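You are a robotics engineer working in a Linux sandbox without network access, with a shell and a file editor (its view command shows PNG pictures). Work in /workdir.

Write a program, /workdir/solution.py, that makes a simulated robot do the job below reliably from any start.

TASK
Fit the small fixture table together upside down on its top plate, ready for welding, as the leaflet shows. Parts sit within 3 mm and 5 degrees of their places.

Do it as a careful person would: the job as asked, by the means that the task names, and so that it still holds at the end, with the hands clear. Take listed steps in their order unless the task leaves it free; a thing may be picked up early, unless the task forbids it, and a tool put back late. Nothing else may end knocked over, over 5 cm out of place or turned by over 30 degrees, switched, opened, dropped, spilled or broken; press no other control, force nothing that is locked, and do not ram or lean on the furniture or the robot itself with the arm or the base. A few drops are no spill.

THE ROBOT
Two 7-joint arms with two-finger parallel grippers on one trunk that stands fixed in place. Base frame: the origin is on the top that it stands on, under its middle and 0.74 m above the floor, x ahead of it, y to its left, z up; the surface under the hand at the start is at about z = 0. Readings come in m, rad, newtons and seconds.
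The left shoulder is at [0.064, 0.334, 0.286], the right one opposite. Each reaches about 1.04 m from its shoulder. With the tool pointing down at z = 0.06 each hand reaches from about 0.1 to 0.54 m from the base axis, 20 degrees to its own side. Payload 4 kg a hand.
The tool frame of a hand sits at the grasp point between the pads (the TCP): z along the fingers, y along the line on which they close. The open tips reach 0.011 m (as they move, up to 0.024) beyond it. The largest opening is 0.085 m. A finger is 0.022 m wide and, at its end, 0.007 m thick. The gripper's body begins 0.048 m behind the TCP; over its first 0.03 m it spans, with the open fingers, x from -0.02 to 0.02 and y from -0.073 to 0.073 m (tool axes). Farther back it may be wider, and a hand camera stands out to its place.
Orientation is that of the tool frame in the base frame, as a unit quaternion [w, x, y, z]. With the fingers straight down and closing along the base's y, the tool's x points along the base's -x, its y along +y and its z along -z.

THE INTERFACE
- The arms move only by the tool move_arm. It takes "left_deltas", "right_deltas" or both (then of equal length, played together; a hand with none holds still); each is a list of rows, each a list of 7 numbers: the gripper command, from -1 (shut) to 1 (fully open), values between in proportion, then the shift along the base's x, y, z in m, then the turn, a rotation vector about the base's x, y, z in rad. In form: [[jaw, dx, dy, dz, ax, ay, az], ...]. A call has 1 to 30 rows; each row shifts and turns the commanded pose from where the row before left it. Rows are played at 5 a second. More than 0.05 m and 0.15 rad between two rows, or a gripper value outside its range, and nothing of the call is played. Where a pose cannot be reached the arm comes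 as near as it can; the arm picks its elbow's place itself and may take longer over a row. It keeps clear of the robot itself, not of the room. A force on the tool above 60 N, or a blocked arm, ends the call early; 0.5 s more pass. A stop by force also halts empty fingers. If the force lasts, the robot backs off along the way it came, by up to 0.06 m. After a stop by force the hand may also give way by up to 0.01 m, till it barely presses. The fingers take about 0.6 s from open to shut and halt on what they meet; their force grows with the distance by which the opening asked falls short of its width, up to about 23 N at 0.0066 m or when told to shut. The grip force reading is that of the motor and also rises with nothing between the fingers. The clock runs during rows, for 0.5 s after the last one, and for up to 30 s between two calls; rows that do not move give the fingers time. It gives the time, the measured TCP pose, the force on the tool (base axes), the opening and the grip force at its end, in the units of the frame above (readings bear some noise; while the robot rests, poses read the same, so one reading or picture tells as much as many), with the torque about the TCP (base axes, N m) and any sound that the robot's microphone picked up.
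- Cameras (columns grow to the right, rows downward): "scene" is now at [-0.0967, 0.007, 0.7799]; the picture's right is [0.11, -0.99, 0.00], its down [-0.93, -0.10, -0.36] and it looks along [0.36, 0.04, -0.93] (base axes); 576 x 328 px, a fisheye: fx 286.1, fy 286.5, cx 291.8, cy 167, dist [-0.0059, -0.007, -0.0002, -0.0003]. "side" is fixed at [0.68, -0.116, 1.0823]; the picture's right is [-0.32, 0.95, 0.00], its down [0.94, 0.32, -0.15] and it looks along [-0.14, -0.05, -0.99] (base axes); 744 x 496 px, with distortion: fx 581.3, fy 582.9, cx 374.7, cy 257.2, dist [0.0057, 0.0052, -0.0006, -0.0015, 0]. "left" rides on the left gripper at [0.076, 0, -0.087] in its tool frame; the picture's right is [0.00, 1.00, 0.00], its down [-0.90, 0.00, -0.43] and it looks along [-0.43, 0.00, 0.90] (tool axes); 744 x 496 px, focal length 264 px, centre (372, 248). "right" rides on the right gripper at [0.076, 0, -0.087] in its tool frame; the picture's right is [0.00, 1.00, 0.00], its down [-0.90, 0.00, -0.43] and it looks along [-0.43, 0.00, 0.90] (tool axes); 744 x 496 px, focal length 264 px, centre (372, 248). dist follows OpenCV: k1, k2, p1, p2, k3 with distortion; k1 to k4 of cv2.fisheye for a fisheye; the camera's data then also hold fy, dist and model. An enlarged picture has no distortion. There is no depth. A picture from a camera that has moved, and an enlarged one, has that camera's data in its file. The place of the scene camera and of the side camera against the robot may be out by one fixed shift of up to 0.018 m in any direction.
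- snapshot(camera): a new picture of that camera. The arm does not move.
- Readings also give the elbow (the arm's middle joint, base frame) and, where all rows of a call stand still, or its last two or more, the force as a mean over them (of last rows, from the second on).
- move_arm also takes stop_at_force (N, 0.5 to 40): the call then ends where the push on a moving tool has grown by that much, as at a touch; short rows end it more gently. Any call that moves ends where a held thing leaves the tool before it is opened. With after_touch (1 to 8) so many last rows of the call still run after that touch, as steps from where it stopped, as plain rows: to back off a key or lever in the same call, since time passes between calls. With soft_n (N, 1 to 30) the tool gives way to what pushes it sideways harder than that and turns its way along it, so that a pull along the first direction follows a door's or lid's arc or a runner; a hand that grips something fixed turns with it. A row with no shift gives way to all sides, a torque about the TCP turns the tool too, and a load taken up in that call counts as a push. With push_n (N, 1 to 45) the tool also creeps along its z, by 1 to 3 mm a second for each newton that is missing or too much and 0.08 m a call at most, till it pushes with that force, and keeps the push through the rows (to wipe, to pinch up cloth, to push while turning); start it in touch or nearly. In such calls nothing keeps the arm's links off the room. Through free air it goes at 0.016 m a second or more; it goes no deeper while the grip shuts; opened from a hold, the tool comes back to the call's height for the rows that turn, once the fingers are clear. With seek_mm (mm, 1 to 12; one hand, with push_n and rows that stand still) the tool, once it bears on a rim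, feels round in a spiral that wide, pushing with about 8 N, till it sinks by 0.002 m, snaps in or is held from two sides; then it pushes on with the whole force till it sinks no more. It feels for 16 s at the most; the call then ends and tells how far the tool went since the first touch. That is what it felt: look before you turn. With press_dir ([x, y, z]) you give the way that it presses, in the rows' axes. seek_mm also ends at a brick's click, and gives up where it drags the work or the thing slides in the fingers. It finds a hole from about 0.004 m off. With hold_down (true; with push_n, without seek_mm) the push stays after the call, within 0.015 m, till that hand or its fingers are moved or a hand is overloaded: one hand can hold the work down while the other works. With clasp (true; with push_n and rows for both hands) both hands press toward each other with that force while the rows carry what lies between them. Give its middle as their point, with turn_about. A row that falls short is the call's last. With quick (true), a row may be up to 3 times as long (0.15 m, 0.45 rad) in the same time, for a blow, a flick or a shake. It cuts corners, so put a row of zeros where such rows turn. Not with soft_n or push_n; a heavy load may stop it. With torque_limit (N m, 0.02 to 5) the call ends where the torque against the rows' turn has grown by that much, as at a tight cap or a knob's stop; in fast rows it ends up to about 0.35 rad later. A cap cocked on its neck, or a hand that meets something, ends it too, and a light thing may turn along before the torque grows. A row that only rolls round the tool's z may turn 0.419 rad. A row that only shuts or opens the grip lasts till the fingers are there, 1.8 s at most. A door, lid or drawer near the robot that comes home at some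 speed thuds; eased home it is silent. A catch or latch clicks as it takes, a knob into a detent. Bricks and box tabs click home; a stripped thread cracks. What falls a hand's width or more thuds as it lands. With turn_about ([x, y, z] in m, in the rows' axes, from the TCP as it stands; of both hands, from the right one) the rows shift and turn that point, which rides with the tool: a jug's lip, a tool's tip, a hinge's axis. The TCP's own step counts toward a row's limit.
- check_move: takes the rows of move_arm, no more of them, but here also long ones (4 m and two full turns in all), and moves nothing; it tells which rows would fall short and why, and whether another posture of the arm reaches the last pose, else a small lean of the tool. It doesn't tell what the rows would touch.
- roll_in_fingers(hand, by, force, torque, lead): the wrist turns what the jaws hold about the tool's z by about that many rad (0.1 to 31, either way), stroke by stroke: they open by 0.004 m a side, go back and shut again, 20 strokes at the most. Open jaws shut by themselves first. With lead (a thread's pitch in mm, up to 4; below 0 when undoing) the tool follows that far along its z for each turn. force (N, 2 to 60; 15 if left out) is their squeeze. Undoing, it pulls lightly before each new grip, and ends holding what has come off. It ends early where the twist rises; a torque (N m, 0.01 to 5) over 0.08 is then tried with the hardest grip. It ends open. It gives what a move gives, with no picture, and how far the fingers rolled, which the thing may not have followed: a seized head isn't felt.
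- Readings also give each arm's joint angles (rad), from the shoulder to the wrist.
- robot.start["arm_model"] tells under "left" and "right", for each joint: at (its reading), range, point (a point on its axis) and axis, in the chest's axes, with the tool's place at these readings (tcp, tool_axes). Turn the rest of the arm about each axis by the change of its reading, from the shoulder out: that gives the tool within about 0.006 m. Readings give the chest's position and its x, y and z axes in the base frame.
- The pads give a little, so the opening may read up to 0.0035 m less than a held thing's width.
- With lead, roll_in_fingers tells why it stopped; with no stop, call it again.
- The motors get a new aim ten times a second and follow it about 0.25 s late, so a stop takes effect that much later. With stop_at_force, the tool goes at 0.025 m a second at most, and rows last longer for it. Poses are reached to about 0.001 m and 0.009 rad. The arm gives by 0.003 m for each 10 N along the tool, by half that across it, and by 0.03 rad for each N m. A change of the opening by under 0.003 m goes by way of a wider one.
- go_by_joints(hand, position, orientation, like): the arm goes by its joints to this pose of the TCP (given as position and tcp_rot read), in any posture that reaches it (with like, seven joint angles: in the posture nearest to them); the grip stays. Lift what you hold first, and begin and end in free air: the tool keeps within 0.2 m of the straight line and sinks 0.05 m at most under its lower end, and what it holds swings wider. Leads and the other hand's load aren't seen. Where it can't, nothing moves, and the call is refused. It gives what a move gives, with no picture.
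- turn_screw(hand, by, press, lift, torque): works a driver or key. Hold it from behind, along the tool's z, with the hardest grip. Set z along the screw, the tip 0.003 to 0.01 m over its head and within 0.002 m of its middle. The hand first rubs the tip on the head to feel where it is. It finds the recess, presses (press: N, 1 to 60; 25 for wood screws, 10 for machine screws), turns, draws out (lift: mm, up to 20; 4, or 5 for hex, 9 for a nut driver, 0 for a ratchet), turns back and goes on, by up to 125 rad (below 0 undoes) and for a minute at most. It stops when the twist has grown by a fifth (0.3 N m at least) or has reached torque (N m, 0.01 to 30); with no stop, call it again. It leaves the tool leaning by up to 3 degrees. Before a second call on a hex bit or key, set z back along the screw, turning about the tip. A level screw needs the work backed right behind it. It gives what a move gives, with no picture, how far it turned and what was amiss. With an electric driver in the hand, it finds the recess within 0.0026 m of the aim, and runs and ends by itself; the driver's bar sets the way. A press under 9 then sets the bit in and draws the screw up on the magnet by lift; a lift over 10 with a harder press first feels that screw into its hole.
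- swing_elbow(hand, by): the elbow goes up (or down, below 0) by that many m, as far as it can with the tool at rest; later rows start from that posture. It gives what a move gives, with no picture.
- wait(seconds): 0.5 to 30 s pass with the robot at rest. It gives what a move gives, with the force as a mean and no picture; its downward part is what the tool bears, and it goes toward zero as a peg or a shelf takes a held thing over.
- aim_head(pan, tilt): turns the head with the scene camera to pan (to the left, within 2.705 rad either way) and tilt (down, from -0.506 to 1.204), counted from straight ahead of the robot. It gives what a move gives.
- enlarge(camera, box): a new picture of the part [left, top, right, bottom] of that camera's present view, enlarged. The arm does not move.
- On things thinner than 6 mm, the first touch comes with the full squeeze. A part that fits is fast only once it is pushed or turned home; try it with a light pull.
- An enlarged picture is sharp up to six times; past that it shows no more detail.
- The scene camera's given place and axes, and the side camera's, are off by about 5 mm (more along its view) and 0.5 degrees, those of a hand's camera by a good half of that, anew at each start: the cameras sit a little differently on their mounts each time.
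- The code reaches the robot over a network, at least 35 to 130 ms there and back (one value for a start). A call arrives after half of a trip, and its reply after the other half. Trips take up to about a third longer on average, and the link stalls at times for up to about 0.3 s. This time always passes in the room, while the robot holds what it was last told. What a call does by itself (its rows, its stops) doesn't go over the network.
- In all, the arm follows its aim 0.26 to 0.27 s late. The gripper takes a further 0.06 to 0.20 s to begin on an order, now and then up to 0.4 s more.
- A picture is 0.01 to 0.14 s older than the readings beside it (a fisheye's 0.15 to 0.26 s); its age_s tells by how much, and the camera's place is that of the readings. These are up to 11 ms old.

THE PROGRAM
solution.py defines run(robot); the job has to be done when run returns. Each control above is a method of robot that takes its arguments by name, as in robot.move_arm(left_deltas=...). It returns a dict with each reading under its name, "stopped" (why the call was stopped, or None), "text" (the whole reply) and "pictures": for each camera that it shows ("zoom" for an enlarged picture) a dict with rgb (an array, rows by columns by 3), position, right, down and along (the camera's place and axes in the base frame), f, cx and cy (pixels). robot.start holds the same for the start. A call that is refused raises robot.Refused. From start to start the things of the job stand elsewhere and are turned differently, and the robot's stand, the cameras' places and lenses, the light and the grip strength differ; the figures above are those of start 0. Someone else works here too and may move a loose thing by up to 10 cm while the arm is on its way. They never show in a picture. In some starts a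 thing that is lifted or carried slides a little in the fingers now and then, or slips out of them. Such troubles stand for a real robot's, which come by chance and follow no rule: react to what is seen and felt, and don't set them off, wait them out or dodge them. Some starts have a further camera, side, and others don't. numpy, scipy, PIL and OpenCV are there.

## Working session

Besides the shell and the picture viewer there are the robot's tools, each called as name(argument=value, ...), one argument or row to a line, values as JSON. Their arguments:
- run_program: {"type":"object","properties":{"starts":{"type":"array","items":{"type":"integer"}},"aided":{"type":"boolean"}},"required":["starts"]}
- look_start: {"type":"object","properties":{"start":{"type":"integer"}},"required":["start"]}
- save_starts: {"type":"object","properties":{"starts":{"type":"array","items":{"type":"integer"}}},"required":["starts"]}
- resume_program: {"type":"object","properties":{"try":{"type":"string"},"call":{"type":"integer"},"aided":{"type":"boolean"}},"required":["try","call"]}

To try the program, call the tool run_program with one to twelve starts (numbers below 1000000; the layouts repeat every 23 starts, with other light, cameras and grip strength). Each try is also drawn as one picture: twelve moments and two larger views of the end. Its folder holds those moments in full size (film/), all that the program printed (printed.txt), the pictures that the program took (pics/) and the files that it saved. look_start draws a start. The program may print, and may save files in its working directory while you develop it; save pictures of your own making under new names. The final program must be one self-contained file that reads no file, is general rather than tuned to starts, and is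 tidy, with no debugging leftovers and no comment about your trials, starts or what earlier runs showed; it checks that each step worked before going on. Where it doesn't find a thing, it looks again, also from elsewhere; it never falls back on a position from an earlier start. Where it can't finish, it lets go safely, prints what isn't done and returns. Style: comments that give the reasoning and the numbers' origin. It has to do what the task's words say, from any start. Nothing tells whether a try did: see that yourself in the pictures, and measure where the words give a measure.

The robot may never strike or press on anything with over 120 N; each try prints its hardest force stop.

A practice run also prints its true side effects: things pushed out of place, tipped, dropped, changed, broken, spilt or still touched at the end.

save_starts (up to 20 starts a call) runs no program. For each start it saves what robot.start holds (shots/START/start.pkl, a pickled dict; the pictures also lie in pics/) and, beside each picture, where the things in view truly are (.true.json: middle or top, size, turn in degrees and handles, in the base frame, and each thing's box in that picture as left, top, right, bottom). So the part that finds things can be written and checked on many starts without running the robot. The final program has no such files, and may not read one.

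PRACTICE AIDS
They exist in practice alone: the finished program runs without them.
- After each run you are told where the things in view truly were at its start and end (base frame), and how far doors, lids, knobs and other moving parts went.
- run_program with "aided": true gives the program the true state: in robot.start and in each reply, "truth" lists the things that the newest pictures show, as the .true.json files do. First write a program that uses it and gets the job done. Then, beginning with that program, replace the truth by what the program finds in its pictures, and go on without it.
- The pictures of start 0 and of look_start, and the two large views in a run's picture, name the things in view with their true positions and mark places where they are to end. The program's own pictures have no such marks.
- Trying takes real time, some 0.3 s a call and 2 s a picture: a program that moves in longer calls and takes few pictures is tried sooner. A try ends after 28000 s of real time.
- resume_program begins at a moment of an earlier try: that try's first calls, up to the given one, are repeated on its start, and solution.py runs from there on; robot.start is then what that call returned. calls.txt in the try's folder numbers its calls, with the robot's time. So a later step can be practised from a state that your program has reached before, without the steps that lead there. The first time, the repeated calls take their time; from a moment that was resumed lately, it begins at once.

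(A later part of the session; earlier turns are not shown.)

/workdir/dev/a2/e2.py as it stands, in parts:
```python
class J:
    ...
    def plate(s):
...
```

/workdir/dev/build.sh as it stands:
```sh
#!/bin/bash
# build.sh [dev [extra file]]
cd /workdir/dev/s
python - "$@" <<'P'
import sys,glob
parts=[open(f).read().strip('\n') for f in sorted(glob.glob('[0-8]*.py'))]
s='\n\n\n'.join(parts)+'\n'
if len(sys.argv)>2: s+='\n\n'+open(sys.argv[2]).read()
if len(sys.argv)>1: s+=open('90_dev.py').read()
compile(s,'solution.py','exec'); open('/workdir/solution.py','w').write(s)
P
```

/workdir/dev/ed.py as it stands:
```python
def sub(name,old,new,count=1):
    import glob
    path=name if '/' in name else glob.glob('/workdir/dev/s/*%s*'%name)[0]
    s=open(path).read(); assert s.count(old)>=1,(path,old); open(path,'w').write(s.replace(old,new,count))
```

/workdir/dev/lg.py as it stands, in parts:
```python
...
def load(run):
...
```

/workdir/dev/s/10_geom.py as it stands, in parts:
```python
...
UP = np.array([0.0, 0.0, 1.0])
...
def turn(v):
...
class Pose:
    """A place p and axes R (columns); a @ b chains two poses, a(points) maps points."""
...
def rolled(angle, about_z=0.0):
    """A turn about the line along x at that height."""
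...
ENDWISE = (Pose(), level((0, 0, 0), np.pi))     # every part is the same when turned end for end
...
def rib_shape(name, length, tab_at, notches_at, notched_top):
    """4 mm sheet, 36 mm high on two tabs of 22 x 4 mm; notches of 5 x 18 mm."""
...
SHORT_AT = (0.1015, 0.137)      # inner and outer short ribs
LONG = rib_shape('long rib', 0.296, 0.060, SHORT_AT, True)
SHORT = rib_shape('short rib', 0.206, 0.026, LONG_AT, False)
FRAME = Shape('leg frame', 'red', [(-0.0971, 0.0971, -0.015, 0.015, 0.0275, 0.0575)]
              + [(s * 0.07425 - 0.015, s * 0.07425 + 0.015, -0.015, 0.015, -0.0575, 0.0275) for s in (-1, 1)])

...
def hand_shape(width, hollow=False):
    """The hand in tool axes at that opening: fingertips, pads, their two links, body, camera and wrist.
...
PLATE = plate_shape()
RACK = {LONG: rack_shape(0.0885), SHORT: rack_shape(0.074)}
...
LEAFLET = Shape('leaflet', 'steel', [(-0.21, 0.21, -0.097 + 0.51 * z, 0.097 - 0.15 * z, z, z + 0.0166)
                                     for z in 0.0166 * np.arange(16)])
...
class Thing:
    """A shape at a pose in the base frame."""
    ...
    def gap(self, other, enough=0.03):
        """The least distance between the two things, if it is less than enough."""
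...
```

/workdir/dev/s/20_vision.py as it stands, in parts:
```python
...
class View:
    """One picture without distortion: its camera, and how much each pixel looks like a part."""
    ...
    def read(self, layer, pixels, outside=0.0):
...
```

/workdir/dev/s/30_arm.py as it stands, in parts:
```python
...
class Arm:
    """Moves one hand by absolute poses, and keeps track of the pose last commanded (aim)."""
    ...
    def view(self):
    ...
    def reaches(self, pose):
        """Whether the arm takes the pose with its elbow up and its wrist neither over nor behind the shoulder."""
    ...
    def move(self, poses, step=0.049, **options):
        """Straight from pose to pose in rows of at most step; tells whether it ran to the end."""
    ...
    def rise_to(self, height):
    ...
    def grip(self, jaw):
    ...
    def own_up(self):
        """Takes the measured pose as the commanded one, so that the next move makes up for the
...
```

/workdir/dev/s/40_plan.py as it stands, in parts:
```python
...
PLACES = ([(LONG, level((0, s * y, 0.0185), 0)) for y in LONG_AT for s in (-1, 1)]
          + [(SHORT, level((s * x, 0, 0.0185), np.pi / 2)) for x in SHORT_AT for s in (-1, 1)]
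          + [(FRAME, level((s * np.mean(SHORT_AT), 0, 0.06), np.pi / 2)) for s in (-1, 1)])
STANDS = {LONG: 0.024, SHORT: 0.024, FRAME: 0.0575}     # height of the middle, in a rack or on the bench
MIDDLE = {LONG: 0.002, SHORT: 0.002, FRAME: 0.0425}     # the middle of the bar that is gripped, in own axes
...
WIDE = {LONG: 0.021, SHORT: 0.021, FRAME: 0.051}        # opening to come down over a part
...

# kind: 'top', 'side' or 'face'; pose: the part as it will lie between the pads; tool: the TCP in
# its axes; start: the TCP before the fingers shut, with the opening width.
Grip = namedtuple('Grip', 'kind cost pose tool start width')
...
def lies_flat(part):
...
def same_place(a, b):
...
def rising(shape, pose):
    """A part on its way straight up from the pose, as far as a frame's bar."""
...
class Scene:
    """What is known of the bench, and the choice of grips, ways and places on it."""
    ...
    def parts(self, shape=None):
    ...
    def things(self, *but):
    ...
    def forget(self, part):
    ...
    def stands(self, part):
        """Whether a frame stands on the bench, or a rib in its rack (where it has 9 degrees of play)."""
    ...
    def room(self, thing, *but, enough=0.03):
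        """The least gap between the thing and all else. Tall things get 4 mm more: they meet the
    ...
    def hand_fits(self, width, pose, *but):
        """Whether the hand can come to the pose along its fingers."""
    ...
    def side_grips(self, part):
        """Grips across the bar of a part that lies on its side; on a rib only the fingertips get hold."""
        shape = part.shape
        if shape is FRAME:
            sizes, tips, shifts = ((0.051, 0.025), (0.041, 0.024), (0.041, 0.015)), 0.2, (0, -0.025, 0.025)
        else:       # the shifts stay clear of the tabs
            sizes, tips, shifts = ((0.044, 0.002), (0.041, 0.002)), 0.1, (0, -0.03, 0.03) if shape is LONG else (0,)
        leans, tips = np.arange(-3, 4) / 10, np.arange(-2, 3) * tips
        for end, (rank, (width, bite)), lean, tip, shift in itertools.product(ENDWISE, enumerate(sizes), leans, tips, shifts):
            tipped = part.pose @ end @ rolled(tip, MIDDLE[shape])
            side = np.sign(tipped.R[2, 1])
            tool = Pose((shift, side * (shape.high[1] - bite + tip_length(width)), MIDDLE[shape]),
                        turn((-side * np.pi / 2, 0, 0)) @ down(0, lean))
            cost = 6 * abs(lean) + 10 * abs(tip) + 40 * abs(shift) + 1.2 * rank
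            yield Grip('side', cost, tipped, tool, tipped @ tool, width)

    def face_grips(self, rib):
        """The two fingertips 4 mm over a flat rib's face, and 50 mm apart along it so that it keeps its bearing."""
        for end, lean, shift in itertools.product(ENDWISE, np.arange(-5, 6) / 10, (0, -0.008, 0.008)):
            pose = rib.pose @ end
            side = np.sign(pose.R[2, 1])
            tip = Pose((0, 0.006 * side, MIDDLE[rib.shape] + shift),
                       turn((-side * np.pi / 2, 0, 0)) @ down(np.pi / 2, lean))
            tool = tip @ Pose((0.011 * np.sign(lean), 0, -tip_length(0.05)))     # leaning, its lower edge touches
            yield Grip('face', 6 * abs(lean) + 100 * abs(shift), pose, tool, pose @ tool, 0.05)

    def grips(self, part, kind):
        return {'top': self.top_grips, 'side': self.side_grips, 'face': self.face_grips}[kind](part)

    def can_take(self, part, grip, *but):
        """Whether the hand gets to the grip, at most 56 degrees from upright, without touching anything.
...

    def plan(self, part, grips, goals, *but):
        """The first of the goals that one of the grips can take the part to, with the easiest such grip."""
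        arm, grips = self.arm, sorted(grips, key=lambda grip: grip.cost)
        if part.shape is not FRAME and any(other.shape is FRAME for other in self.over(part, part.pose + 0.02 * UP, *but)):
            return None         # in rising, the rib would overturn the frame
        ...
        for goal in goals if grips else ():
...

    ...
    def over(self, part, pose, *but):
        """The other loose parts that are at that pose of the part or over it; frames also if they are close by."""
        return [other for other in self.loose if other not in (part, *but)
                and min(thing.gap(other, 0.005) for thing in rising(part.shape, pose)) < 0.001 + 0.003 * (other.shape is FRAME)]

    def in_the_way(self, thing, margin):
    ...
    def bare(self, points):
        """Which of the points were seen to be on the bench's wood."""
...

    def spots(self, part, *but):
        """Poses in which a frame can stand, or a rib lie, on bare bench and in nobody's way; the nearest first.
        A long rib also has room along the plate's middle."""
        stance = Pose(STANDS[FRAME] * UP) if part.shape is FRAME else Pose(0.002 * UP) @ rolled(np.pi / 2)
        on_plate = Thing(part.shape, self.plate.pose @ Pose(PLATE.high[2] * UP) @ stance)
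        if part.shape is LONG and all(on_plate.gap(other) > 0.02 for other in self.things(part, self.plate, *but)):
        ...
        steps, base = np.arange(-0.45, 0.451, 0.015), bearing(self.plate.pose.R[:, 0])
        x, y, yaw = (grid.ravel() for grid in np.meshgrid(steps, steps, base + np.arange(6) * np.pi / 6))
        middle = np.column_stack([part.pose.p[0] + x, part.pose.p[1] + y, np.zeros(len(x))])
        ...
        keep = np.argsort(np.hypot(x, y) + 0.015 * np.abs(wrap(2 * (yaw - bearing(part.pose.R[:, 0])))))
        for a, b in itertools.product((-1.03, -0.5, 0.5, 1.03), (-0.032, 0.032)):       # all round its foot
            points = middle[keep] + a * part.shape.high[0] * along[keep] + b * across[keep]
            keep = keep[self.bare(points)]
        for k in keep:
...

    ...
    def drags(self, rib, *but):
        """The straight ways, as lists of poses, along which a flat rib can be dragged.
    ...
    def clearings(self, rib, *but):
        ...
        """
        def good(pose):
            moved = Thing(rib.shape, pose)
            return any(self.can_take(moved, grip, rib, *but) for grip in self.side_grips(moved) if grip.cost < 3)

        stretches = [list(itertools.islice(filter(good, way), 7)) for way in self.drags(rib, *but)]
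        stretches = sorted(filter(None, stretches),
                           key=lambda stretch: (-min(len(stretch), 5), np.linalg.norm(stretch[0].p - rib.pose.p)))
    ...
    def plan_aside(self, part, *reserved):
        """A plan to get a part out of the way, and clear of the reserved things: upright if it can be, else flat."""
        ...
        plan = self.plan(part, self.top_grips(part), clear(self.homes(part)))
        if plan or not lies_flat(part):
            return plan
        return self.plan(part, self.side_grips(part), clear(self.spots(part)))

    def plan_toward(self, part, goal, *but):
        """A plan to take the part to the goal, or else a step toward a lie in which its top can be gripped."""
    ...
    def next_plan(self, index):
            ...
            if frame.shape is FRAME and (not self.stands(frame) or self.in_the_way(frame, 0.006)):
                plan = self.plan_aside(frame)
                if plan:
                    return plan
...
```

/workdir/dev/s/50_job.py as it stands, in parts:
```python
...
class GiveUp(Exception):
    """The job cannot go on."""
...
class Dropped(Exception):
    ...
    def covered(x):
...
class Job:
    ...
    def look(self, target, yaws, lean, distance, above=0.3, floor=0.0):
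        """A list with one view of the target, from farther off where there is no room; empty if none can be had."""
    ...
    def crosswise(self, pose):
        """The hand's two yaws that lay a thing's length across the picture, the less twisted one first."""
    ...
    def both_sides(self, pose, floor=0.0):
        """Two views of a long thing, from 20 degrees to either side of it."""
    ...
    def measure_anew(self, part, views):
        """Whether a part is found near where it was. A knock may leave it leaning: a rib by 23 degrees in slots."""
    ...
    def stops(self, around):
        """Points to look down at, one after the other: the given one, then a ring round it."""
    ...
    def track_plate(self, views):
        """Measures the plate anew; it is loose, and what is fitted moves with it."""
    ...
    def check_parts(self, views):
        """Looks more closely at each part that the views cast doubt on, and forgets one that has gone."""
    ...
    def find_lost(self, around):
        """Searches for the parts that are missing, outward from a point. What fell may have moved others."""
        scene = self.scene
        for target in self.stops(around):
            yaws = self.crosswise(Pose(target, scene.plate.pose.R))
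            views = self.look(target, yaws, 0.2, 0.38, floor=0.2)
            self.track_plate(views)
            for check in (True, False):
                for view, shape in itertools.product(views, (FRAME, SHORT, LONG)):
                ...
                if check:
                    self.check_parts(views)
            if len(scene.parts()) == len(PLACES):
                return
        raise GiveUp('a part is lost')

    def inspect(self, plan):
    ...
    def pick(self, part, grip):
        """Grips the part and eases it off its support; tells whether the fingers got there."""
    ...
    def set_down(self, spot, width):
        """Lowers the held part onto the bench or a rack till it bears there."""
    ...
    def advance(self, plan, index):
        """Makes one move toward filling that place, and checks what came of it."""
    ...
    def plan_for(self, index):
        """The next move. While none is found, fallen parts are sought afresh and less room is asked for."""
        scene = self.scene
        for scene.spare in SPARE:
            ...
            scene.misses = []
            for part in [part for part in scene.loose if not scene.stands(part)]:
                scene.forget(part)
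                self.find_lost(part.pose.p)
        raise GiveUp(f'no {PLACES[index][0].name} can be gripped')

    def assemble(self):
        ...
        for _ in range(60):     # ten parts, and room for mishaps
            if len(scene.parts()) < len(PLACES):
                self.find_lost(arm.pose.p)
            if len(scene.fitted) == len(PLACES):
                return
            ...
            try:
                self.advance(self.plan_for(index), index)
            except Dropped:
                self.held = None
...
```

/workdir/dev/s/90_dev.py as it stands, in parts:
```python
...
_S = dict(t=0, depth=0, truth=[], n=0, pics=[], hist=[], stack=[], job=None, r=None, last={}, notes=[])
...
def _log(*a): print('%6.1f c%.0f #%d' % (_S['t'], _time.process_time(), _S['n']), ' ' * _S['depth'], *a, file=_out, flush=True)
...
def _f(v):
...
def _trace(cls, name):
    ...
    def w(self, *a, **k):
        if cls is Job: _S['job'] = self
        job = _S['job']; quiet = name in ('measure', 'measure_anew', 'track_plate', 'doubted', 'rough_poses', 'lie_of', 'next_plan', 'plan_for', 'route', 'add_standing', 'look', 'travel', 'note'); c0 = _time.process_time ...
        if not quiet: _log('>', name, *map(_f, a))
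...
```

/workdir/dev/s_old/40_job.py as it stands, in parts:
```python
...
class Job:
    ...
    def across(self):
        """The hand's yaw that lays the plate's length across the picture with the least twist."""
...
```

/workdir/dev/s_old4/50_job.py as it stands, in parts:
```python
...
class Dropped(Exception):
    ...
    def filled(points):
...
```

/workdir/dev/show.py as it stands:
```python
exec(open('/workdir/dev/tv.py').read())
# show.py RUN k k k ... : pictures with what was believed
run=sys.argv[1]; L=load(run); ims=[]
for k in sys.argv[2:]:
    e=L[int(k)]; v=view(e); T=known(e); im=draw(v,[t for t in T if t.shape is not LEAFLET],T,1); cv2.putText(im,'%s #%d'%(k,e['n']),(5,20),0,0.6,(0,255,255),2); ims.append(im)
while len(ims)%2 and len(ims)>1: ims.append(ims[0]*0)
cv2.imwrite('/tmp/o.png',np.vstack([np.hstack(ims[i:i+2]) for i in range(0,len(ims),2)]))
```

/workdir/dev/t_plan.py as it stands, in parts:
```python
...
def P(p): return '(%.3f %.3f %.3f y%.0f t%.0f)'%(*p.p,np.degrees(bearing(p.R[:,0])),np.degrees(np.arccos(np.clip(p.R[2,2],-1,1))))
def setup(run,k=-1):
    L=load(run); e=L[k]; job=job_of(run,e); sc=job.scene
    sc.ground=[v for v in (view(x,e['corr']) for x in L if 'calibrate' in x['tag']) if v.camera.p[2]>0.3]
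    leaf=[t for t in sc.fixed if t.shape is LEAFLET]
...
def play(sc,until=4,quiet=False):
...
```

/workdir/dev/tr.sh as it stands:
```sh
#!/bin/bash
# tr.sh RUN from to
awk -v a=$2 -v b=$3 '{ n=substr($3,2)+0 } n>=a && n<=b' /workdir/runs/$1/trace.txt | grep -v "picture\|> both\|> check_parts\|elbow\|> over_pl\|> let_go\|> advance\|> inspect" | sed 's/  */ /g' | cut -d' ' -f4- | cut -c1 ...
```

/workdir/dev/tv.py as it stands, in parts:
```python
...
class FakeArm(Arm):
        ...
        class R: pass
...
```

```bash
cd /workdir && cp -r dev/s dev/s_old7 && python - <<'P'
exec(open('dev/ed.py').read())
sub('plan','''# kind: 'top', 'side' or 'face'; pose: the part as it will lie between the pads; tool: the TCP in
# its axes; start: the TCP before the fingers shut, with the opening width.''','''# kind: 'top', 'side', 'post' or 'face'; pose: the part as it will lie between the pads; tool: the TCP in
# its axes; start: the TCP before the fingers shut, with the opening width.''')
sub('plan','''    def face_grips(self, rib):''','''    def post_grips(self, frame):
        """Grips across one post, leaning about halfway between its length and its face: a frame that stands
        on its head can be laid down so. They are shallow enough for the tips to stay off the bench then."""
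        for end, x, lean in itertools.product(ENDWISE, (-POST_AT, POST_AT), (0.65, 0.8, 0.95)):
            pose = frame.pose @ end
            tool = Pose((x, -0.013, -0.02), turn(-np.pi / 2 * UP) @ turn((0, -lean, 0)))
            yield Grip('post', 2 * abs(lean - 0.8), pose, tool, pose @ tool, WIDE[FRAME])

    def face_grips(self, rib):''')
sub('plan','''        return {'top': self.top_grips, 'side': self.side_grips, 'face': self.face_grips}[kind](part)
''','''        return getattr(self, kind + '_grips')(part)
''')
sub('plan','''    def plan(self, part, grips, goals, *but):''','''    def edges_free(self, part, pose, *but):
        """Whether the part, lying flat at that pose, would have room for an easy grip across its bar."""
        moved = Thing(part.shape, pose)
        return any(self.can_take(moved, grip, part, *but) for grip in self.side_grips(moved) if grip.cost < 3)

    def plan(self, part, grips, goals, *but):''')
sub('plan','''        def good(pose):
            moved = Thing(rib.shape, pose)
            return any(self.can_take(moved, grip, rib, *but) for grip in self.side_grips(moved) if grip.cost < 3)

        stretches = [list(itertools.islice(filter(good, way), 7)) for way in self.drags(rib, *but)]
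''','''        stretches = [list(itertools.islice((pose for pose in way if self.edges_free(rib, pose, *but)), 7))
                     for way in self.drags(rib, *but)]
''')
sub('plan','''        return [other for other in self.loose if other not in (part, *but)
                and min(thing.gap(other, 0.005) for thing in rising(part.shape, pose)) < 0.001 + 0.003 * (other.shape is FRAME)]
''','''        way = rising(part.shape, pose + 0.002 * UP)     # clear of what it would lie on
        return [other for other in self.loose if other not in (part, *but)
                and min(thing.gap(other, 0.005) for thing in way) < (0.004 if other.shape is FRAME else 0.001)]
''')
sub('plan','''    def spots(self, part, *but):
        """Poses in which a frame can stand, or a rib lie, on bare bench and in nobody's way; the nearest first.
        A long rib also has room along the plate's middle."""
        stance = Pose(STANDS[FRAME] * UP) if part.shape is FRAME else Pose(0.002 * UP) @ rolled(np.pi / 2)
''','''    def spots(self, part, *but, flat=False):
        """Poses in which a frame can stand, or any part lie flat, on bare bench and in nobody's way; the nearest
        first. A long rib also has room along the plate's middle."""
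        flat = flat or part.shape is not FRAME
        length, width, height = part.shape.high[[0, 2, 1]] if flat else part.shape.high
        stance = Pose(height * UP) @ rolled(flat * np.pi / 2)
''')
sub('plan','''        for a, b in itertools.product((-1.03, -0.5, 0.5, 1.03), (-0.032, 0.032)):       # all round its foot
            points = middle[keep] + a * part.shape.high[0] * along[keep] + b * across[keep]
''','''        for a, b in itertools.product((-1.03, -0.5, 0.5, 1.03), (-1, 1)):       # all round its foot
            points = middle[keep] + a * length * along[keep] + b * (width + 0.015) * across[keep]
''')
sub('plan','''    def plan_toward(self, part, goal, *but):''','''    def plan_flat(self, frame, *but):
        """A plan to lay a frame, whose bar cannot be got at, down where it can."""
        spots = (pose for pose in self.spots(frame, *but, flat=True)
                 if not same_place(pose, frame.pose) and self.edges_free(frame, pose, *but))
        return self.plan(frame, self.post_grips(frame), spots, *but)

    def plan_toward(self, part, goal, *but):''')
sub('plan','''        if plan or not lies_flat(part):
            return None if blocking else plan
        if part.shape is FRAME:
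            return self.plan(part, self.side_grips(part), self.spots(part, *but), *but)
''','''        if part.shape is FRAME and not plan:
            return self.plan(part, self.side_grips(part), self.spots(part, *but), *but) or self.plan_flat(part, *but)
        if plan or not lies_flat(part):
            return None if blocking else plan
''')
sub('plan','''                plan = self.plan_aside(frame)
''','''                plan = self.plan_aside(frame) or self.plan_flat(frame)
''')
sub('plan','''            side = np.sign(tipped.R[2, 1])
            tool = Pose((shift,''','''            side = np.copysign(1, tipped.R[2, 1])
            tool = Pose((shift,''')
sub('geom','''LONG = rib_shape(''','''POST_AT = 0.07425               # a frame's two posts, from its middle
LONG = rib_shape(''')
sub('geom','''[(s * 0.07425 - 0.015, s * 0.07425 + 0.015, -0.015, 0.015, -0.0575, 0.0275) for s in (-1, 1)])''','''[(x - 0.015, x + 0.015, -0.015, 0.015, -0.0575, 0.0275) for x in (-POST_AT, POST_AT)])''')
sub('job','''        """Searches for the parts that are missing, outward from a point. What fell may have moved others."""
        scene = self.scene
        for target in self.stops(around):
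''','''        """Searches for the parts that are missing, if any, outward from a point. What fell may have moved others."""
        scene = self.scene
        for target in self.stops(around):
            if len(scene.parts()) == len(PLACES):
                return
''')
sub('job','''                    self.check_parts(views)
            if len(scene.parts()) == len(PLACES):
                return
        raise GiveUp('a part is lost')
''','''                    self.check_parts(views)
''')
sub('job','''            for part in [part for part in scene.loose if not scene.stands(part)]:
                scene.forget(part)
                self.find_lost(part.pose.p)
        raise GiveUp(f'no {PLACES[index][0].name} can be gripped')
''','''            for part in [part for part in scene.loose if not (scene.stands(part) or scene.covered(part))]:
                scene.forget(part)
                self.find_lost(part.pose.p)
            self.find_lost(scene.plate.pose.p)
            if index in scene.fitted:
                return None
        raise GiveUp(f'no {PLACES[index][0].name} is found that can be gripped')
''')
sub('job','''            if len(scene.parts()) < len(PLACES):
                self.find_lost(arm.pose.p)
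            if len(scene.fitted)''','''            self.find_lost(arm.pose.p)      # one that is not found may lie under another: the work goes on
            if len(scene.fitted)''')
sub('job','''                self.advance(self.plan_for(index), index)
''','''                plan = self.plan_for(index)
                if plan:
                    self.advance(plan, index)
''')
sub('job','''        """The next move. While none is found, fallen parts are sought afresh and less room is asked for."""''','''        """The next move. While none is found, fallen parts are sought afresh and less room is asked for.
        None if that search shows the place to be filled."""''')
sub('90_dev','''        job = _S['job']; quiet = name in (''','''        job = _S['job']; quiet = name == 'find_lost' and len(self.scene.parts()) == len(PLACES) or name in (''')
P
cat > dev/t_case2.py <<'P'
exec(open('/workdir/dev/t_plan.py').read().split("if __name__")[0])
run,n,until=sys.argv[1],int(sys.argv[2]),int(sys.argv[3])
L=load(run); k=min(i for i,e in enumerate(L) if e['n']>n)
job,L=setup(run,k); sc=job.scene
if len(sys.argv)>4: exec(sys.argv[4])
print([(p.shape.name[:2],P(p.pose)) for p in sc.loose],sorted(sc.fitted)); play(sc,until)
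P
python dev/t_case2.py 029_start16 560 10 "sc.fitted[8]=Thing(FRAME,sc.place(8))"; python dev/t_case2.py 029_start31 322 10 "sc.loose.append(Thing(SHORT,level((0.2731,0.1388,0.002),np.radians(88))@rolled(-np.pi/2)))"
```

```text
[('le', '(0.541 0.346 0.058 y147 t180)')] [0, 1, 2, 3, 4, 5, 6, 7, 8]
  NO PLAN 9 cpu 0.3
[('le', '(0.470 0.356 0.057 y178 t0)'), ('le', '(0.616 -0.010 0.058 y-0 t0)'), ('sh', '(0.279 0.129 0.006 y90 t90)'), ('sh', '(0.273 0.139 0.002 y88 t90)')] [0, 1, 2, 3, 4, 5]
   6 short rib (0.279 0.129 0.006 y90 t90) face cost 0.0 -> (0.269 0.129 0.006 y-90 t90) cpu 4.1
   6 short rib (0.269 0.129 0.006 y-90 t90) side cost 0.0 -> (0.750 0.175 0.020 y-90 t90) cpu 0.1
   6 short rib (0.750 0.175 0.020 y-90 t90) top cost 7.0 -> PLACE cpu 0.7
   7 short rib (0.273 0.139 0.002 y88 t90) side cost 1.2 -> (0.750 0.175 0.020 y-90 t90) cpu 0.1
   7 short rib (0.750 0.175 0.020 y-90 t90) top cost 7.0 -> PLACE cpu 0.0
   8 leg frame (0.616 -0.010 0.058 y-0 t0) top cost 0.0 -> PLACE cpu 0.0
   9 leg frame (0.470 0.356 0.057 y178 t0) top cost 0.0 -> PLACE cpu 0.0
```

```bash
cd /workdir && cat > /tmp/d.py <<'P'
import sys; sys.argv=['x']
exec(open('/workdir/dev/t_plan.py').read().split("if __name__")[0])
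run='029_start16'; L=load(run); k=min(i for i,e in enumerate(L) if e['n']>560); job,L=setup(run,k); sc=job.scene; arm=sc.arm
f=sc.loose[0]; print(arm.shoulder)
for g in sc.post_grips(f):
    print(P(g.start), g.start.R[:,2], g.start.R[:,0], arm.reaches(g.start), sc.hand_fits(g.width,g.start,f), '%.4f'%Thing(hand_shape(g.width, True), g.start).gap(f, 0.01), '%.4f'%sc.room(Thing(hand_shape(g.width),g.start),f))
P
python /tmp/d.py
```

```text
[0.06 0.33 0.29]
(0.596 0.294 0.078 y-123 t143) [ 0.33  0.51 -0.8 ] [-0.44 -0.67 -0.61] True True 0.0100 0.0254
(0.596 0.294 0.078 y-123 t134) [ 0.39  0.6  -0.7 ] [-0.38 -0.58 -0.72] True True 0.0100 0.0061
(0.596 0.294 0.078 y-123 t125) [ 0.45  0.68 -0.58] [-0.32 -0.49 -0.81] True False 0.0100 0.0000
(0.472 0.376 0.077 y-123 t143) [ 0.33  0.51 -0.8 ] [-0.44 -0.67 -0.61] True True 0.0100 0.0255
(0.472 0.376 0.077 y-123 t134) [ 0.39  0.6  -0.7 ] [-0.38 -0.58 -0.72] True False 0.0100 0.0227
(0.472 0.376 0.077 y-123 t125) [ 0.45  0.68 -0.58] [-0.32 -0.49 -0.81] True False 0.0100 0.0099
(0.486 0.397 0.077 y57 t143) [-0.33 -0.51 -0.8 ] [ 0.44  0.67 -0.6 ] True True 0.0100 0.0300
(0.486 0.397 0.077 y57 t134) [-0.39 -0.6  -0.7 ] [ 0.38  0.58 -0.72] True True 0.0100 0.0300
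(0.486 0.397 0.077 y57 t126) [-0.44 -0.68 -0.58] [ 0.32  0.49 -0.81] True True 0.0100 0.0289
(0.610 0.316 0.078 y57 t143) [-0.33 -0.51 -0.8 ] [ 0.44  0.67 -0.6 ] True True 0.0100 0.0300
(0.610 0.316 0.078 y57 t134) [-0.39 -0.6  -0.7 ] [ 0.38  0.58 -0.72] True True 0.0100 0.0300
(0.610 0.316 0.078 y57 t126) [-0.44 -0.68 -0.58] [ 0.32  0.49 -0.81] False True 0.0100 0.0290
```

```bash
cd /workdir && cat >> /tmp/d.py <<'P'
sp=list(sc.spots(f,flat=True)); print(len(sp),[P(s) for s in sp[:5]], len(list(sc.spots(f))))
print([sc.edges_free(f,s) for s in sp[:20]])
print([(t.shape.name,P(t.pose)) for t in sc.things()])
P
python /tmp/d.py | tail -3
```

```text
0 [] 92
[]
[('plate', '(0.450 0.134 0.003 y0 t0)'), ('leg frame', '(0.541 0.346 0.058 y147 t180)'), ('long rib', '(0.450 0.191 0.021 y0 t0)'), ('long rib', '(0.450 0.078 0.021 y0 t0)'), ('long rib', '(0.450 0.042 0.021 y0 t0)'), ('long rib', '(0.450 0.226 0.021 y0 t0)'), ('short rib', '(0.349 0.134 0.021 y90 t0)'), ('short rib', '(0.552 0.134 0.021 y90 t0)'), ('short rib', '(0.313 0.134 0.021 y90 t0)'), ('short rib', '(0.587 0.134 0.021 y90 t0)'), ('leg frame', '(0.331 0.134 0.063 y90 t0)'), ('rack', '(0.750 0.174 0.000 y90 t0)'), ('rack', '(0.150 0.134 0.000 y90 t0)'), ('column', '(0.060 -0.330 0.000 y0 t0)'), ('column', '(0.060 0.330 0.000 y0 t0)'), ('post', '(0.000 0.000 0.000 y0 t0)'), ('leaflet', '(0.392 -0.154 0.000 y-179 t0)')]
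```

```bash
cd /workdir && cat > /tmp/d.py <<'P'
import sys; sys.argv=['x']
exec(open('/workdir/dev/t_plan.py').read().split("if __name__")[0])
run='029_start16'; L=load(run); k=min(i for i,e in enumerate(L) if e['n']>560); job,L=setup(run,k); sc=job.scene; arm=sc.arm
xs=np.arange(-0.1,1.1,0.002); ys=np.arange(0.7,-0.5,-0.002); X,Y=np.meshgrid(xs,ys); p=np.stack([X.ravel(),Y.ravel(),0*X.ravel()],1)
im=np.uint8(sc.bare(p).reshape(X.shape)[...,None]*np.array([90,130,160]))
for t in sc.things():
    for box in t.pose(t.shape.corners).reshape(-1,8,3):
        cv2.polylines(im,[cv2.convexHull(np.int32(np.c_[(box[:,0]+0.1)/0.002,(0.7-box[:,1])/0.002]))],True,(255,255,255),1)
cv2.imwrite('/tmp/o.png',im)
P
python /tmp/d.py
```

```text
(no output)
```

View /tmp/o.png

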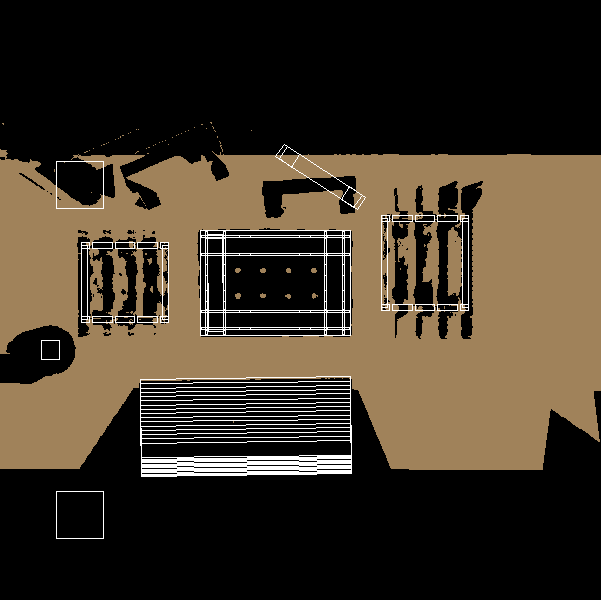

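```bash
cd /workdir && python - <<'P'
exec(open('dev/ed.py').read())
sub('plan','''        length, width, height = part.shape.high[[0, 2, 1]] if flat else part.shape.high
        stance = Pose(height * UP) @ rolled(flat * np.pi / 2)
''','''        length, width, height = part.shape.high[[0, 2, 1]] if flat else part.shape.high
        stance, width = Pose(height * UP) @ rolled(flat * np.pi / 2), max(0.032, width - 0.005)
''')
sub('plan','''b * (width + 0.015) * across[keep]''','''b * width * across[keep]''')
sub('plan','''base + np.arange(6) * np.pi / 6))''','''base + np.arange(6 + 6 * flat) * np.pi / 6))''')
sub('job','''            self.track_plate(views)
            for check in (True, False):''','''            scene.ground += views
            self.track_plate(views)
            for check in (True, False):''')
sub('/workdir/dev/t_plan.py','''for x in L if 'calibrate' in x['tag']) if v.camera.p[2]>0.3]''','''for x in L if 'calibrate' in x['tag']) if v.camera.p[2]>0.3]+[view(x) for x in L[:k] if x['tag'].endswith('find_lost/look')]''')
P
python dev/t_case2.py 029_start16 560 10 "sc.fitted[8]=Thing(FRAME,sc.place(8))"; sed -n 1,60p dev/t_stress.py
```

```text
[('le', '(0.541 0.346 0.058 y147 t180)')] [0, 1, 2, 3, 4, 5, 6, 7, 8]
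   9 leg frame (0.541 0.346 0.058 y147 t180) post cost 0.0 -> (0.541 0.331 0.015 y0 t90) cpu 0.2
   9 leg frame (0.541 0.331 0.015 y0 t90) side cost 0.0 -> (0.541 0.331 0.058 y-180 t0) cpu 0.3
   9 leg frame (0.541 0.331 0.058 y-180 t0) top cost 0.0 -> PLACE cpu 0.0
exec(open('/workdir/dev/t_plan.py').read().split("if __name__")[0])
import copy
def drop(sc,part,xy,yaw,side):
    """Quasi-static rest of a part dropped flat from above."""
    part.pose=level((*xy,0.2),yaw)@rolled(side*np.pi/2)
    for it in range(4):
        shape,pose=part.shape,part.pose; side=np.sign(pose.R[2,1])
        face=np.array([(x,-side*shape.high[1],z) for (x0,x1),_,(z0,z1) in shape.boxes for x in np.arange(x0+0.0002,x1,0.002) for z in np.linspace(z0+0.0002,z1-0.0002,8)])
        above=pose(face); h=above[:,2].copy(); above[:,2]=0.25
        free=np.min([o.meets(above,above*(1,1,0)) for o in sc.things(part) if o not in sc.fixed],axis=0)
        gaps=h-0.25*(1-free); terms=np.column_stack([np.ones(len(face)),face[:,0],face[:,2]])
        s=linprog([-1,0,-MIDDLE[shape]],A_ub=terms,b_ub=gaps,bounds=(None,None)).x
        if s is None or abs(s[2])>0.8 or abs(s[1])>0.5: return False
        part.pose=(pose+-s[0]*UP).nudged([0,0,0,side*s[2],0,-side*s[1]])
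    return np.abs(s).max()<0.01 and abs(part.pose.R[2,1])>0.8 and all(part.gap(o)>0.003 for o in sc.fixed)
def clone(sc):
    s=copy.copy(sc); s.loose=[Thing(p.shape,p.pose) for p in sc.loose]; s.fitted={k:Thing(p.shape,p.pose) for k,p in sc.fitted.items()}; return s
_B={}
def stages(run):
    if run in _B: return _B[run]
    job,L=setup(run); e=next(x for x in L if 'inspect' in x['tag']); j=job_of(run,e); sc=j.scene; sc.ground=job.scene.ground; j.arm.fence=job.arm.fence
    for r in sc.racks.values(): r.pose=level(at_height(r.pose.p,0),bearing(r.pose.R[:,0]))
    out={}
    while len(sc.fitted)<10:
        idx=len(sc.fitted); pl=sc.next_plan(idx); fit_=np.linalg.norm(pl.goal.p-sc.place(idx).p)<0.001
        sc.forget(pl.part)
        if fit_: out[idx]=(clone(sc),pl.part.pose,pl.goal); sc.fitted[idx]=pl.part
        else: sc.loose.append(pl.part)
        pl.part.pose=pl.goal
    _B[run]=out; return out
RUNS=['020_start%d'%k for k in (0,1,2,5,6,8,9,10,11,12)]+['017_start7','019_start22']
def case(seed,idxs=range(8)):
    rng=np.random.default_rng(seed); run=RUNS[seed%len(RUNS)]; idx=int(rng.choice(list(idxs))); base,a,b=stages(run)[idx]
    for _ in range(50):
        sc=clone(base); t=rng.uniform(0,1); part=Thing(PLACES[idx][0],a)
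        ya,yb=bearing(a.R[:,0]),bearing(b.R[:,0]); dy=wrap(2*(yb-ya))/2*rng.choice([1,-1] if abs(abs(wrap(2*(yb-ya))/2)-np.pi/2)<0.1 else [1])
        xy=(a.p+t*(b.p-a.p))[:2]+rng.normal(0,0.02,2); yaw=ya+np.clip(2*t-1,0,1)*dy+rng.normal(0,0.17)
        if drop(sc,part,xy,yaw,rng.choice([-1,1])): sc.loose.append(part); return run,idx,sc,part
    return None
def plot(sc,hl=None,extra=()):
    im=np.full((700,700,3),255,'u1'); c=sc.plate.pose.p
    def px(p): return np.int32(np.column_stack([350-(p[:,1]-c[1])*800,350-(p[:,0]-c[0])*800]))
    for t in sorted(sc.things()+list(extra),key=lambda t:t.pose.p[2]):
        col=(0,200,0) if t is hl else {'steel':(150,150,150),'red':(0,0,200),'brown':(30,80,130)}.get(t.shape.colour,(0,0,0))
        for box in t.pose(t.shape.corners).reshape(-1,8,3): cv2.polylines(im,[cv2.convexHull(px(box))],True,col,1)
    return im
if __name__=='__main__':
    lo,hi=int(sys.argv[1]),int(sys.argv[2]); bad=[]; n=0; idxs=range(8,10) if 'frames' in sys.argv else range(8)
    for seed in range(lo,hi):
        c=case(seed,idxs)
        if not c: continue
        run,idx,sc,part=c; p0=P(part.pose); n+=1; c0=time.process_time(); ok,out=play(sc,4 if idx<4 else 8 if idx<8 else 10,True)
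        if not ok: bad.append(seed)
        if not ok or 'v' in sys.argv or len(out)>9: print(seed,run,idx,p0,ok,' '.join(out),'cpu %.0f'%(time.process_time()-c0),flush=True)
    print('bad',len(bad),'of',n,bad)
```

```bash
cd /workdir && cat dev/lg.py; ls shots | tr '\n' ' '; sed -n '568,576p' runs/029_start16/calls.txt | cut -c1-150; cat > dev/hook_resume.tpl <<'P'
def _resume(self):
    import pickle
    run, n = '@RUN@', @N@
    L = pickle.load(open('/workdir/runs/%s/log.pkl' % run, 'rb')); e = next(x for x in L if x['n'] > n)
    BY = {'long rib': LONG, 'short rib': SHORT, 'leg frame': FRAME, 'plate': PLATE, 'leaflet': LEAFLET}
    st = pickle.load(open('/workdir/shots/%d/start.pkl' % int(run.split('start')[1]), 'rb'))
    self.robot.start = {**st, **self.robot.start}
    arm = self.arm = Arm(self.robot, e['cam']); arm.correction = e['corr']
    T = [Thing(BY[k], Pose(p, R)) for k, p, R in e['things'] if k in BY]; sc = self.scene = Scene(arm, T[0])
    sc.fixed += [t for t in T if t.shape is LEAFLET]; arm.fence = sc.fixed[-1].pose @ Pose((0, LEAFLET.high[1], 0))
    for k, (p, R) in e['racks'].items(): sc.racks[BY[k]] = Thing(RACK[BY[k]], Pose(p, R))
    for t in T:
        if t.shape in MIDDLE:
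            i = next((i for i, (p, R) in e['fitted'].items() if np.allclose(p, t.pose.p)), None)
            if i is None: sc.loose.append(t)
            else: sc.fitted[i] = t
    for x in L:
        if x['n'] <= n and ('calibrate' in x['tag'] or x['tag'].endswith('find_lost/look')):
            v = View({**x['pic'], 'rgb': cv2.imdecode(x['pic']['jpg'], 1)[..., ::-1]}, e['corr'], x['read'][x['cam'] + '_opening'])
            if v.camera.p[2] > 0.3: sc.ground.append(v)
    self.find_lost(np.array([@X@, @Y@, 0]))
Job.survey = _resume
P
sed 's/@RUN@/029_start16/; s/@N@/572/; s/@X@/0.541/; s/@Y@/0.346/' dev/hook_resume.tpl > /tmp/resume.py && dev/build.sh dev /tmp/resume.py
```

```text
import pickle,cv2,numpy as np,sys,glob
sys.path.insert(0,'/workdir/dev')
from mont import mont
def load(run):
    L=pickle.load(open('/workdir/runs/%s/log.pkl'%run,'rb'))
    return L
def pic(e):
    p=dict(e['pic'])
    if 'rgb' not in p: p['rgb']=cv2.imdecode(p['jpg'],1)[...,::-1].copy()
    return p
def bgr(e,label=True):
    im=pic(e)['rgb'][...,::-1].copy()
    if label: cv2.putText(im,e['tag'],(5,20),0,0.6,(0,255,0),2)
    return im
0 1 10 11 12 13 14 15 16 17 18 19 2 20 21 22 23 24 26 27 3 34 4 5 6 7 8 9 568 781.7 s snapshot
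569 781.8 s check_move
570 783.2 s move_arm
571 784.3 s wait
572 784.3 s snapshot
573 785.2 s check_move
574 791.5 s move_arm
575 794.6 s swing_elbow
576 795.7 s wait
```

resume_program(
  try="029_start16",
  call=572,
  aided=true,
)

```text
start 16: the program ran to its end; ended at 1366 s after 307 calls; force stops 0; side effects: none; picture: runs/030_start16/film.png
truly, at the start (base frame, m): long rib middle [0.817, 0.175, 0.024], turned -90.0 degrees; short rib middle [0.217, 0.135, 0.024], turned -90.0 degrees; long rib middle [0.772, 0.175, 0.024], turned -90.0 degrees; short rib middle [0.172, 0.135, 0.024], turned -90.0 degrees; long rib middle [0.728, 0.175, 0.024], turned -90.0 degrees; short rib middle [0.127, 0.135, 0.024], turned -90.0 degrees; long rib middle [0.683, 0.175, 0.024], turned -90.0 degrees; short rib middle [0.083, 0.135, 0.024], turned -90.0 degrees; red leg frame middle [0.518, 0.284, 0.058], turned -177.0 degrees; red leg frame middle [0.271, 0.329, 0.058], turned 23.0 degrees; leaflet middle [0.392, -0.152, 0.133], turned -179.0 degrees; slotted top plate middle [0.45, 0.135, 0.003], turned -180.0 degrees
truly, at the end (base frame, m): long rib middle [0.45, 0.227, 0.021], turned -180.0 degrees; short rib middle [0.348, 0.126, 0.035], turned -90.0 degrees; long rib middle [0.592, 0.102, 0.011], turned -31.0 degrees; short rib middle [0.551, 0.134, 0.039], turned -90.0 degrees; long rib middle [0.45, 0.2, 0.02], turned 0.0 degrees; short rib middle [0.127, 0.135, 0.024], turned -90.0 degrees; long rib middle [0.449, 0.07, 0.02], turned 0.0 degrees; short rib middle [0.083, 0.135, 0.024], turned -90.0 degrees; red leg frame middle [0.49, 0.37, 0.058], turned -176.0 degrees; red leg frame middle [0.181, 0.087, 0.058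], turned -90.0 degrees; slotted top plate middle [0.45, 0.135, 0.003], turned 180.0 degrees
Not done: no long rib is found that can be gripped. Not fitted: long rib, long rib, long rib, short rib, short rib, short rib, leg frame, leg frame.
```

```bash
cd /workdir && python dev/brief.py 030 | cut -c1-900; dev/tr.sh 030_start16 0 30 170 | head -30; python dev/show.py 030_start16 0
```

```text
030_start16 LOST#0 NOTRACK#5 fallenl doubt doubt doubt doubt doubt doubt doubt doubt doubt doubt NOTRACK#127 fallens NOTRACK#147 NOTRACK#151 NOTRACK#155 noview#167 fallenl doubt doubt fallens doubt doubt | 0#216 aside | 0#235 aside NOPLAN#253 LOST#253 fallens NOPLAN#273 LOST#273 fallens NOPLAN#286 LOST#286 fallens !!assemble GiveUp('no long rib is found that can be gripped') #306 END t1366.2 cpu252
#0 > survey
#0 > find_lost [0.541 0.346 0.000]
#1 CHECK every row is in reach
#4 rest error [ 1.5 -3.5 -1.4]
#5 < track_plate False 0.15 0.12 0.18 plate@(0.4501 0.1343 0.0027 y0.0 t0) vs truth [-0.1 0.7 -0.3] yaw 0.0 tilt 0.0/0
#5 > add_fallen leg frame . [0.541 0.346 0.000]
#5 < rough_poses x6 
#6 CHECK every row is in reach
#8 rest error [ 0.4 -3.8 -0.8]
#10 CHECK every row is in reach
#12 rest error [ 2.6 -3. -1.8]
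#13 < lie_of 0 leg frame@(0.3731 0.2173 0.0779 y21.1 t147) vs truth [60.1 52.4 28.9] yaw 86.1 tilt 147.5/96 cpu 6.9
#17 rest error [ 4. -2.4 -3.6]
#21 rest error [-3.2 -1. 1.3]
#22 < lie_of 0.38 leg frame@(0.4231 0.1402 0.0374 y24.2 t102) vs truth [-30.9 39.7 -11.6] yaw 89.2 tilt 102.2/96 cpu 5.9
#26 rest error [-3.1 -0. 3.4]
#30 rest error [-2.5 -1.4 3.1]
```

View /tmp/o.png

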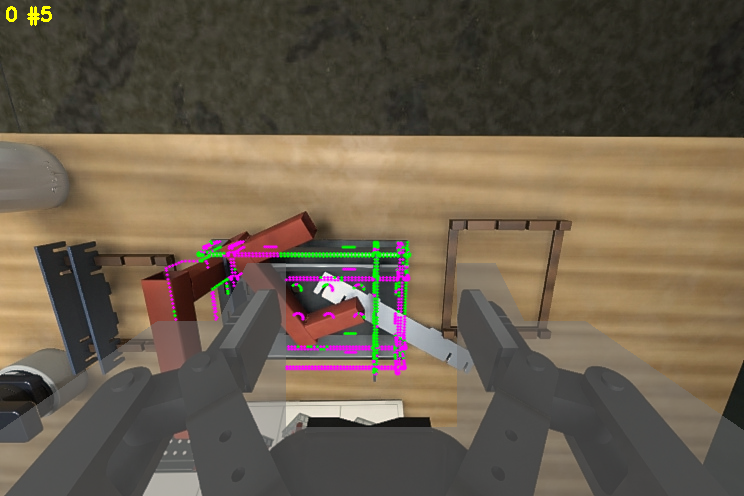

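```bash
cd /workdir && cat > dev/hook_head.py <<'P'
_assemble = Job.assemble
def _head_first(self):
    """Practice only: fits all but the last frame, stands that on its head, then lets the program go on."""
    sc = self.scene
    while len(sc.fitted) < 9:
        try: self.find_lost(self.arm.pose.p); self.advance(self.plan_for(len(sc.fitted)), len(sc.fitted))
        except Dropped: self.held = None; self.arm.own_up(); self.arm.rise_to(self.arm.aim.p[2] + 0.06)
    frame = sc.loose[0]
    sc.ground += self.look(frame.pose.p, self.crosswise(sc.plate.pose), 0.2, 0.38, floor=0.2)
    real = sc.can_take
    sc.can_take = lambda part, g, *but: g.start.R[2, 2] < 0.05 and self.arm.reaches(g.start) and sc.hand_fits(g.width, g.start, part, *but) and Thing(hand_shape(g.width, True), g.start).gap(part, 0.002) > 0.001
    plan = sc.plan(frame, [g for g in sc.side_grips(frame) if g.cost < 2], sc.spots(frame, flat=True))
    sc.can_take = real
    _log('HOOK lay', _f(plan))
    if plan:
        self.pick(frame, plan.grip); self.set_down(plan.goal, plan.grip.width)
        self.measure_anew(frame, self.both_sides(frame.pose))
        plan = sc.plan(frame, sc.post_grips(frame), (s @ rolled(np.pi) for s in sc.spots(frame)))
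        _log('HOOK head', _f(plan))
        if plan: self.pick(frame, plan.grip); self.set_down(plan.goal, plan.grip.width)
    _assemble(self)
Job.assemble = _head_first
P
dev/build.sh dev /workdir/dev/hook_head.py
```

```text
(no output)
```

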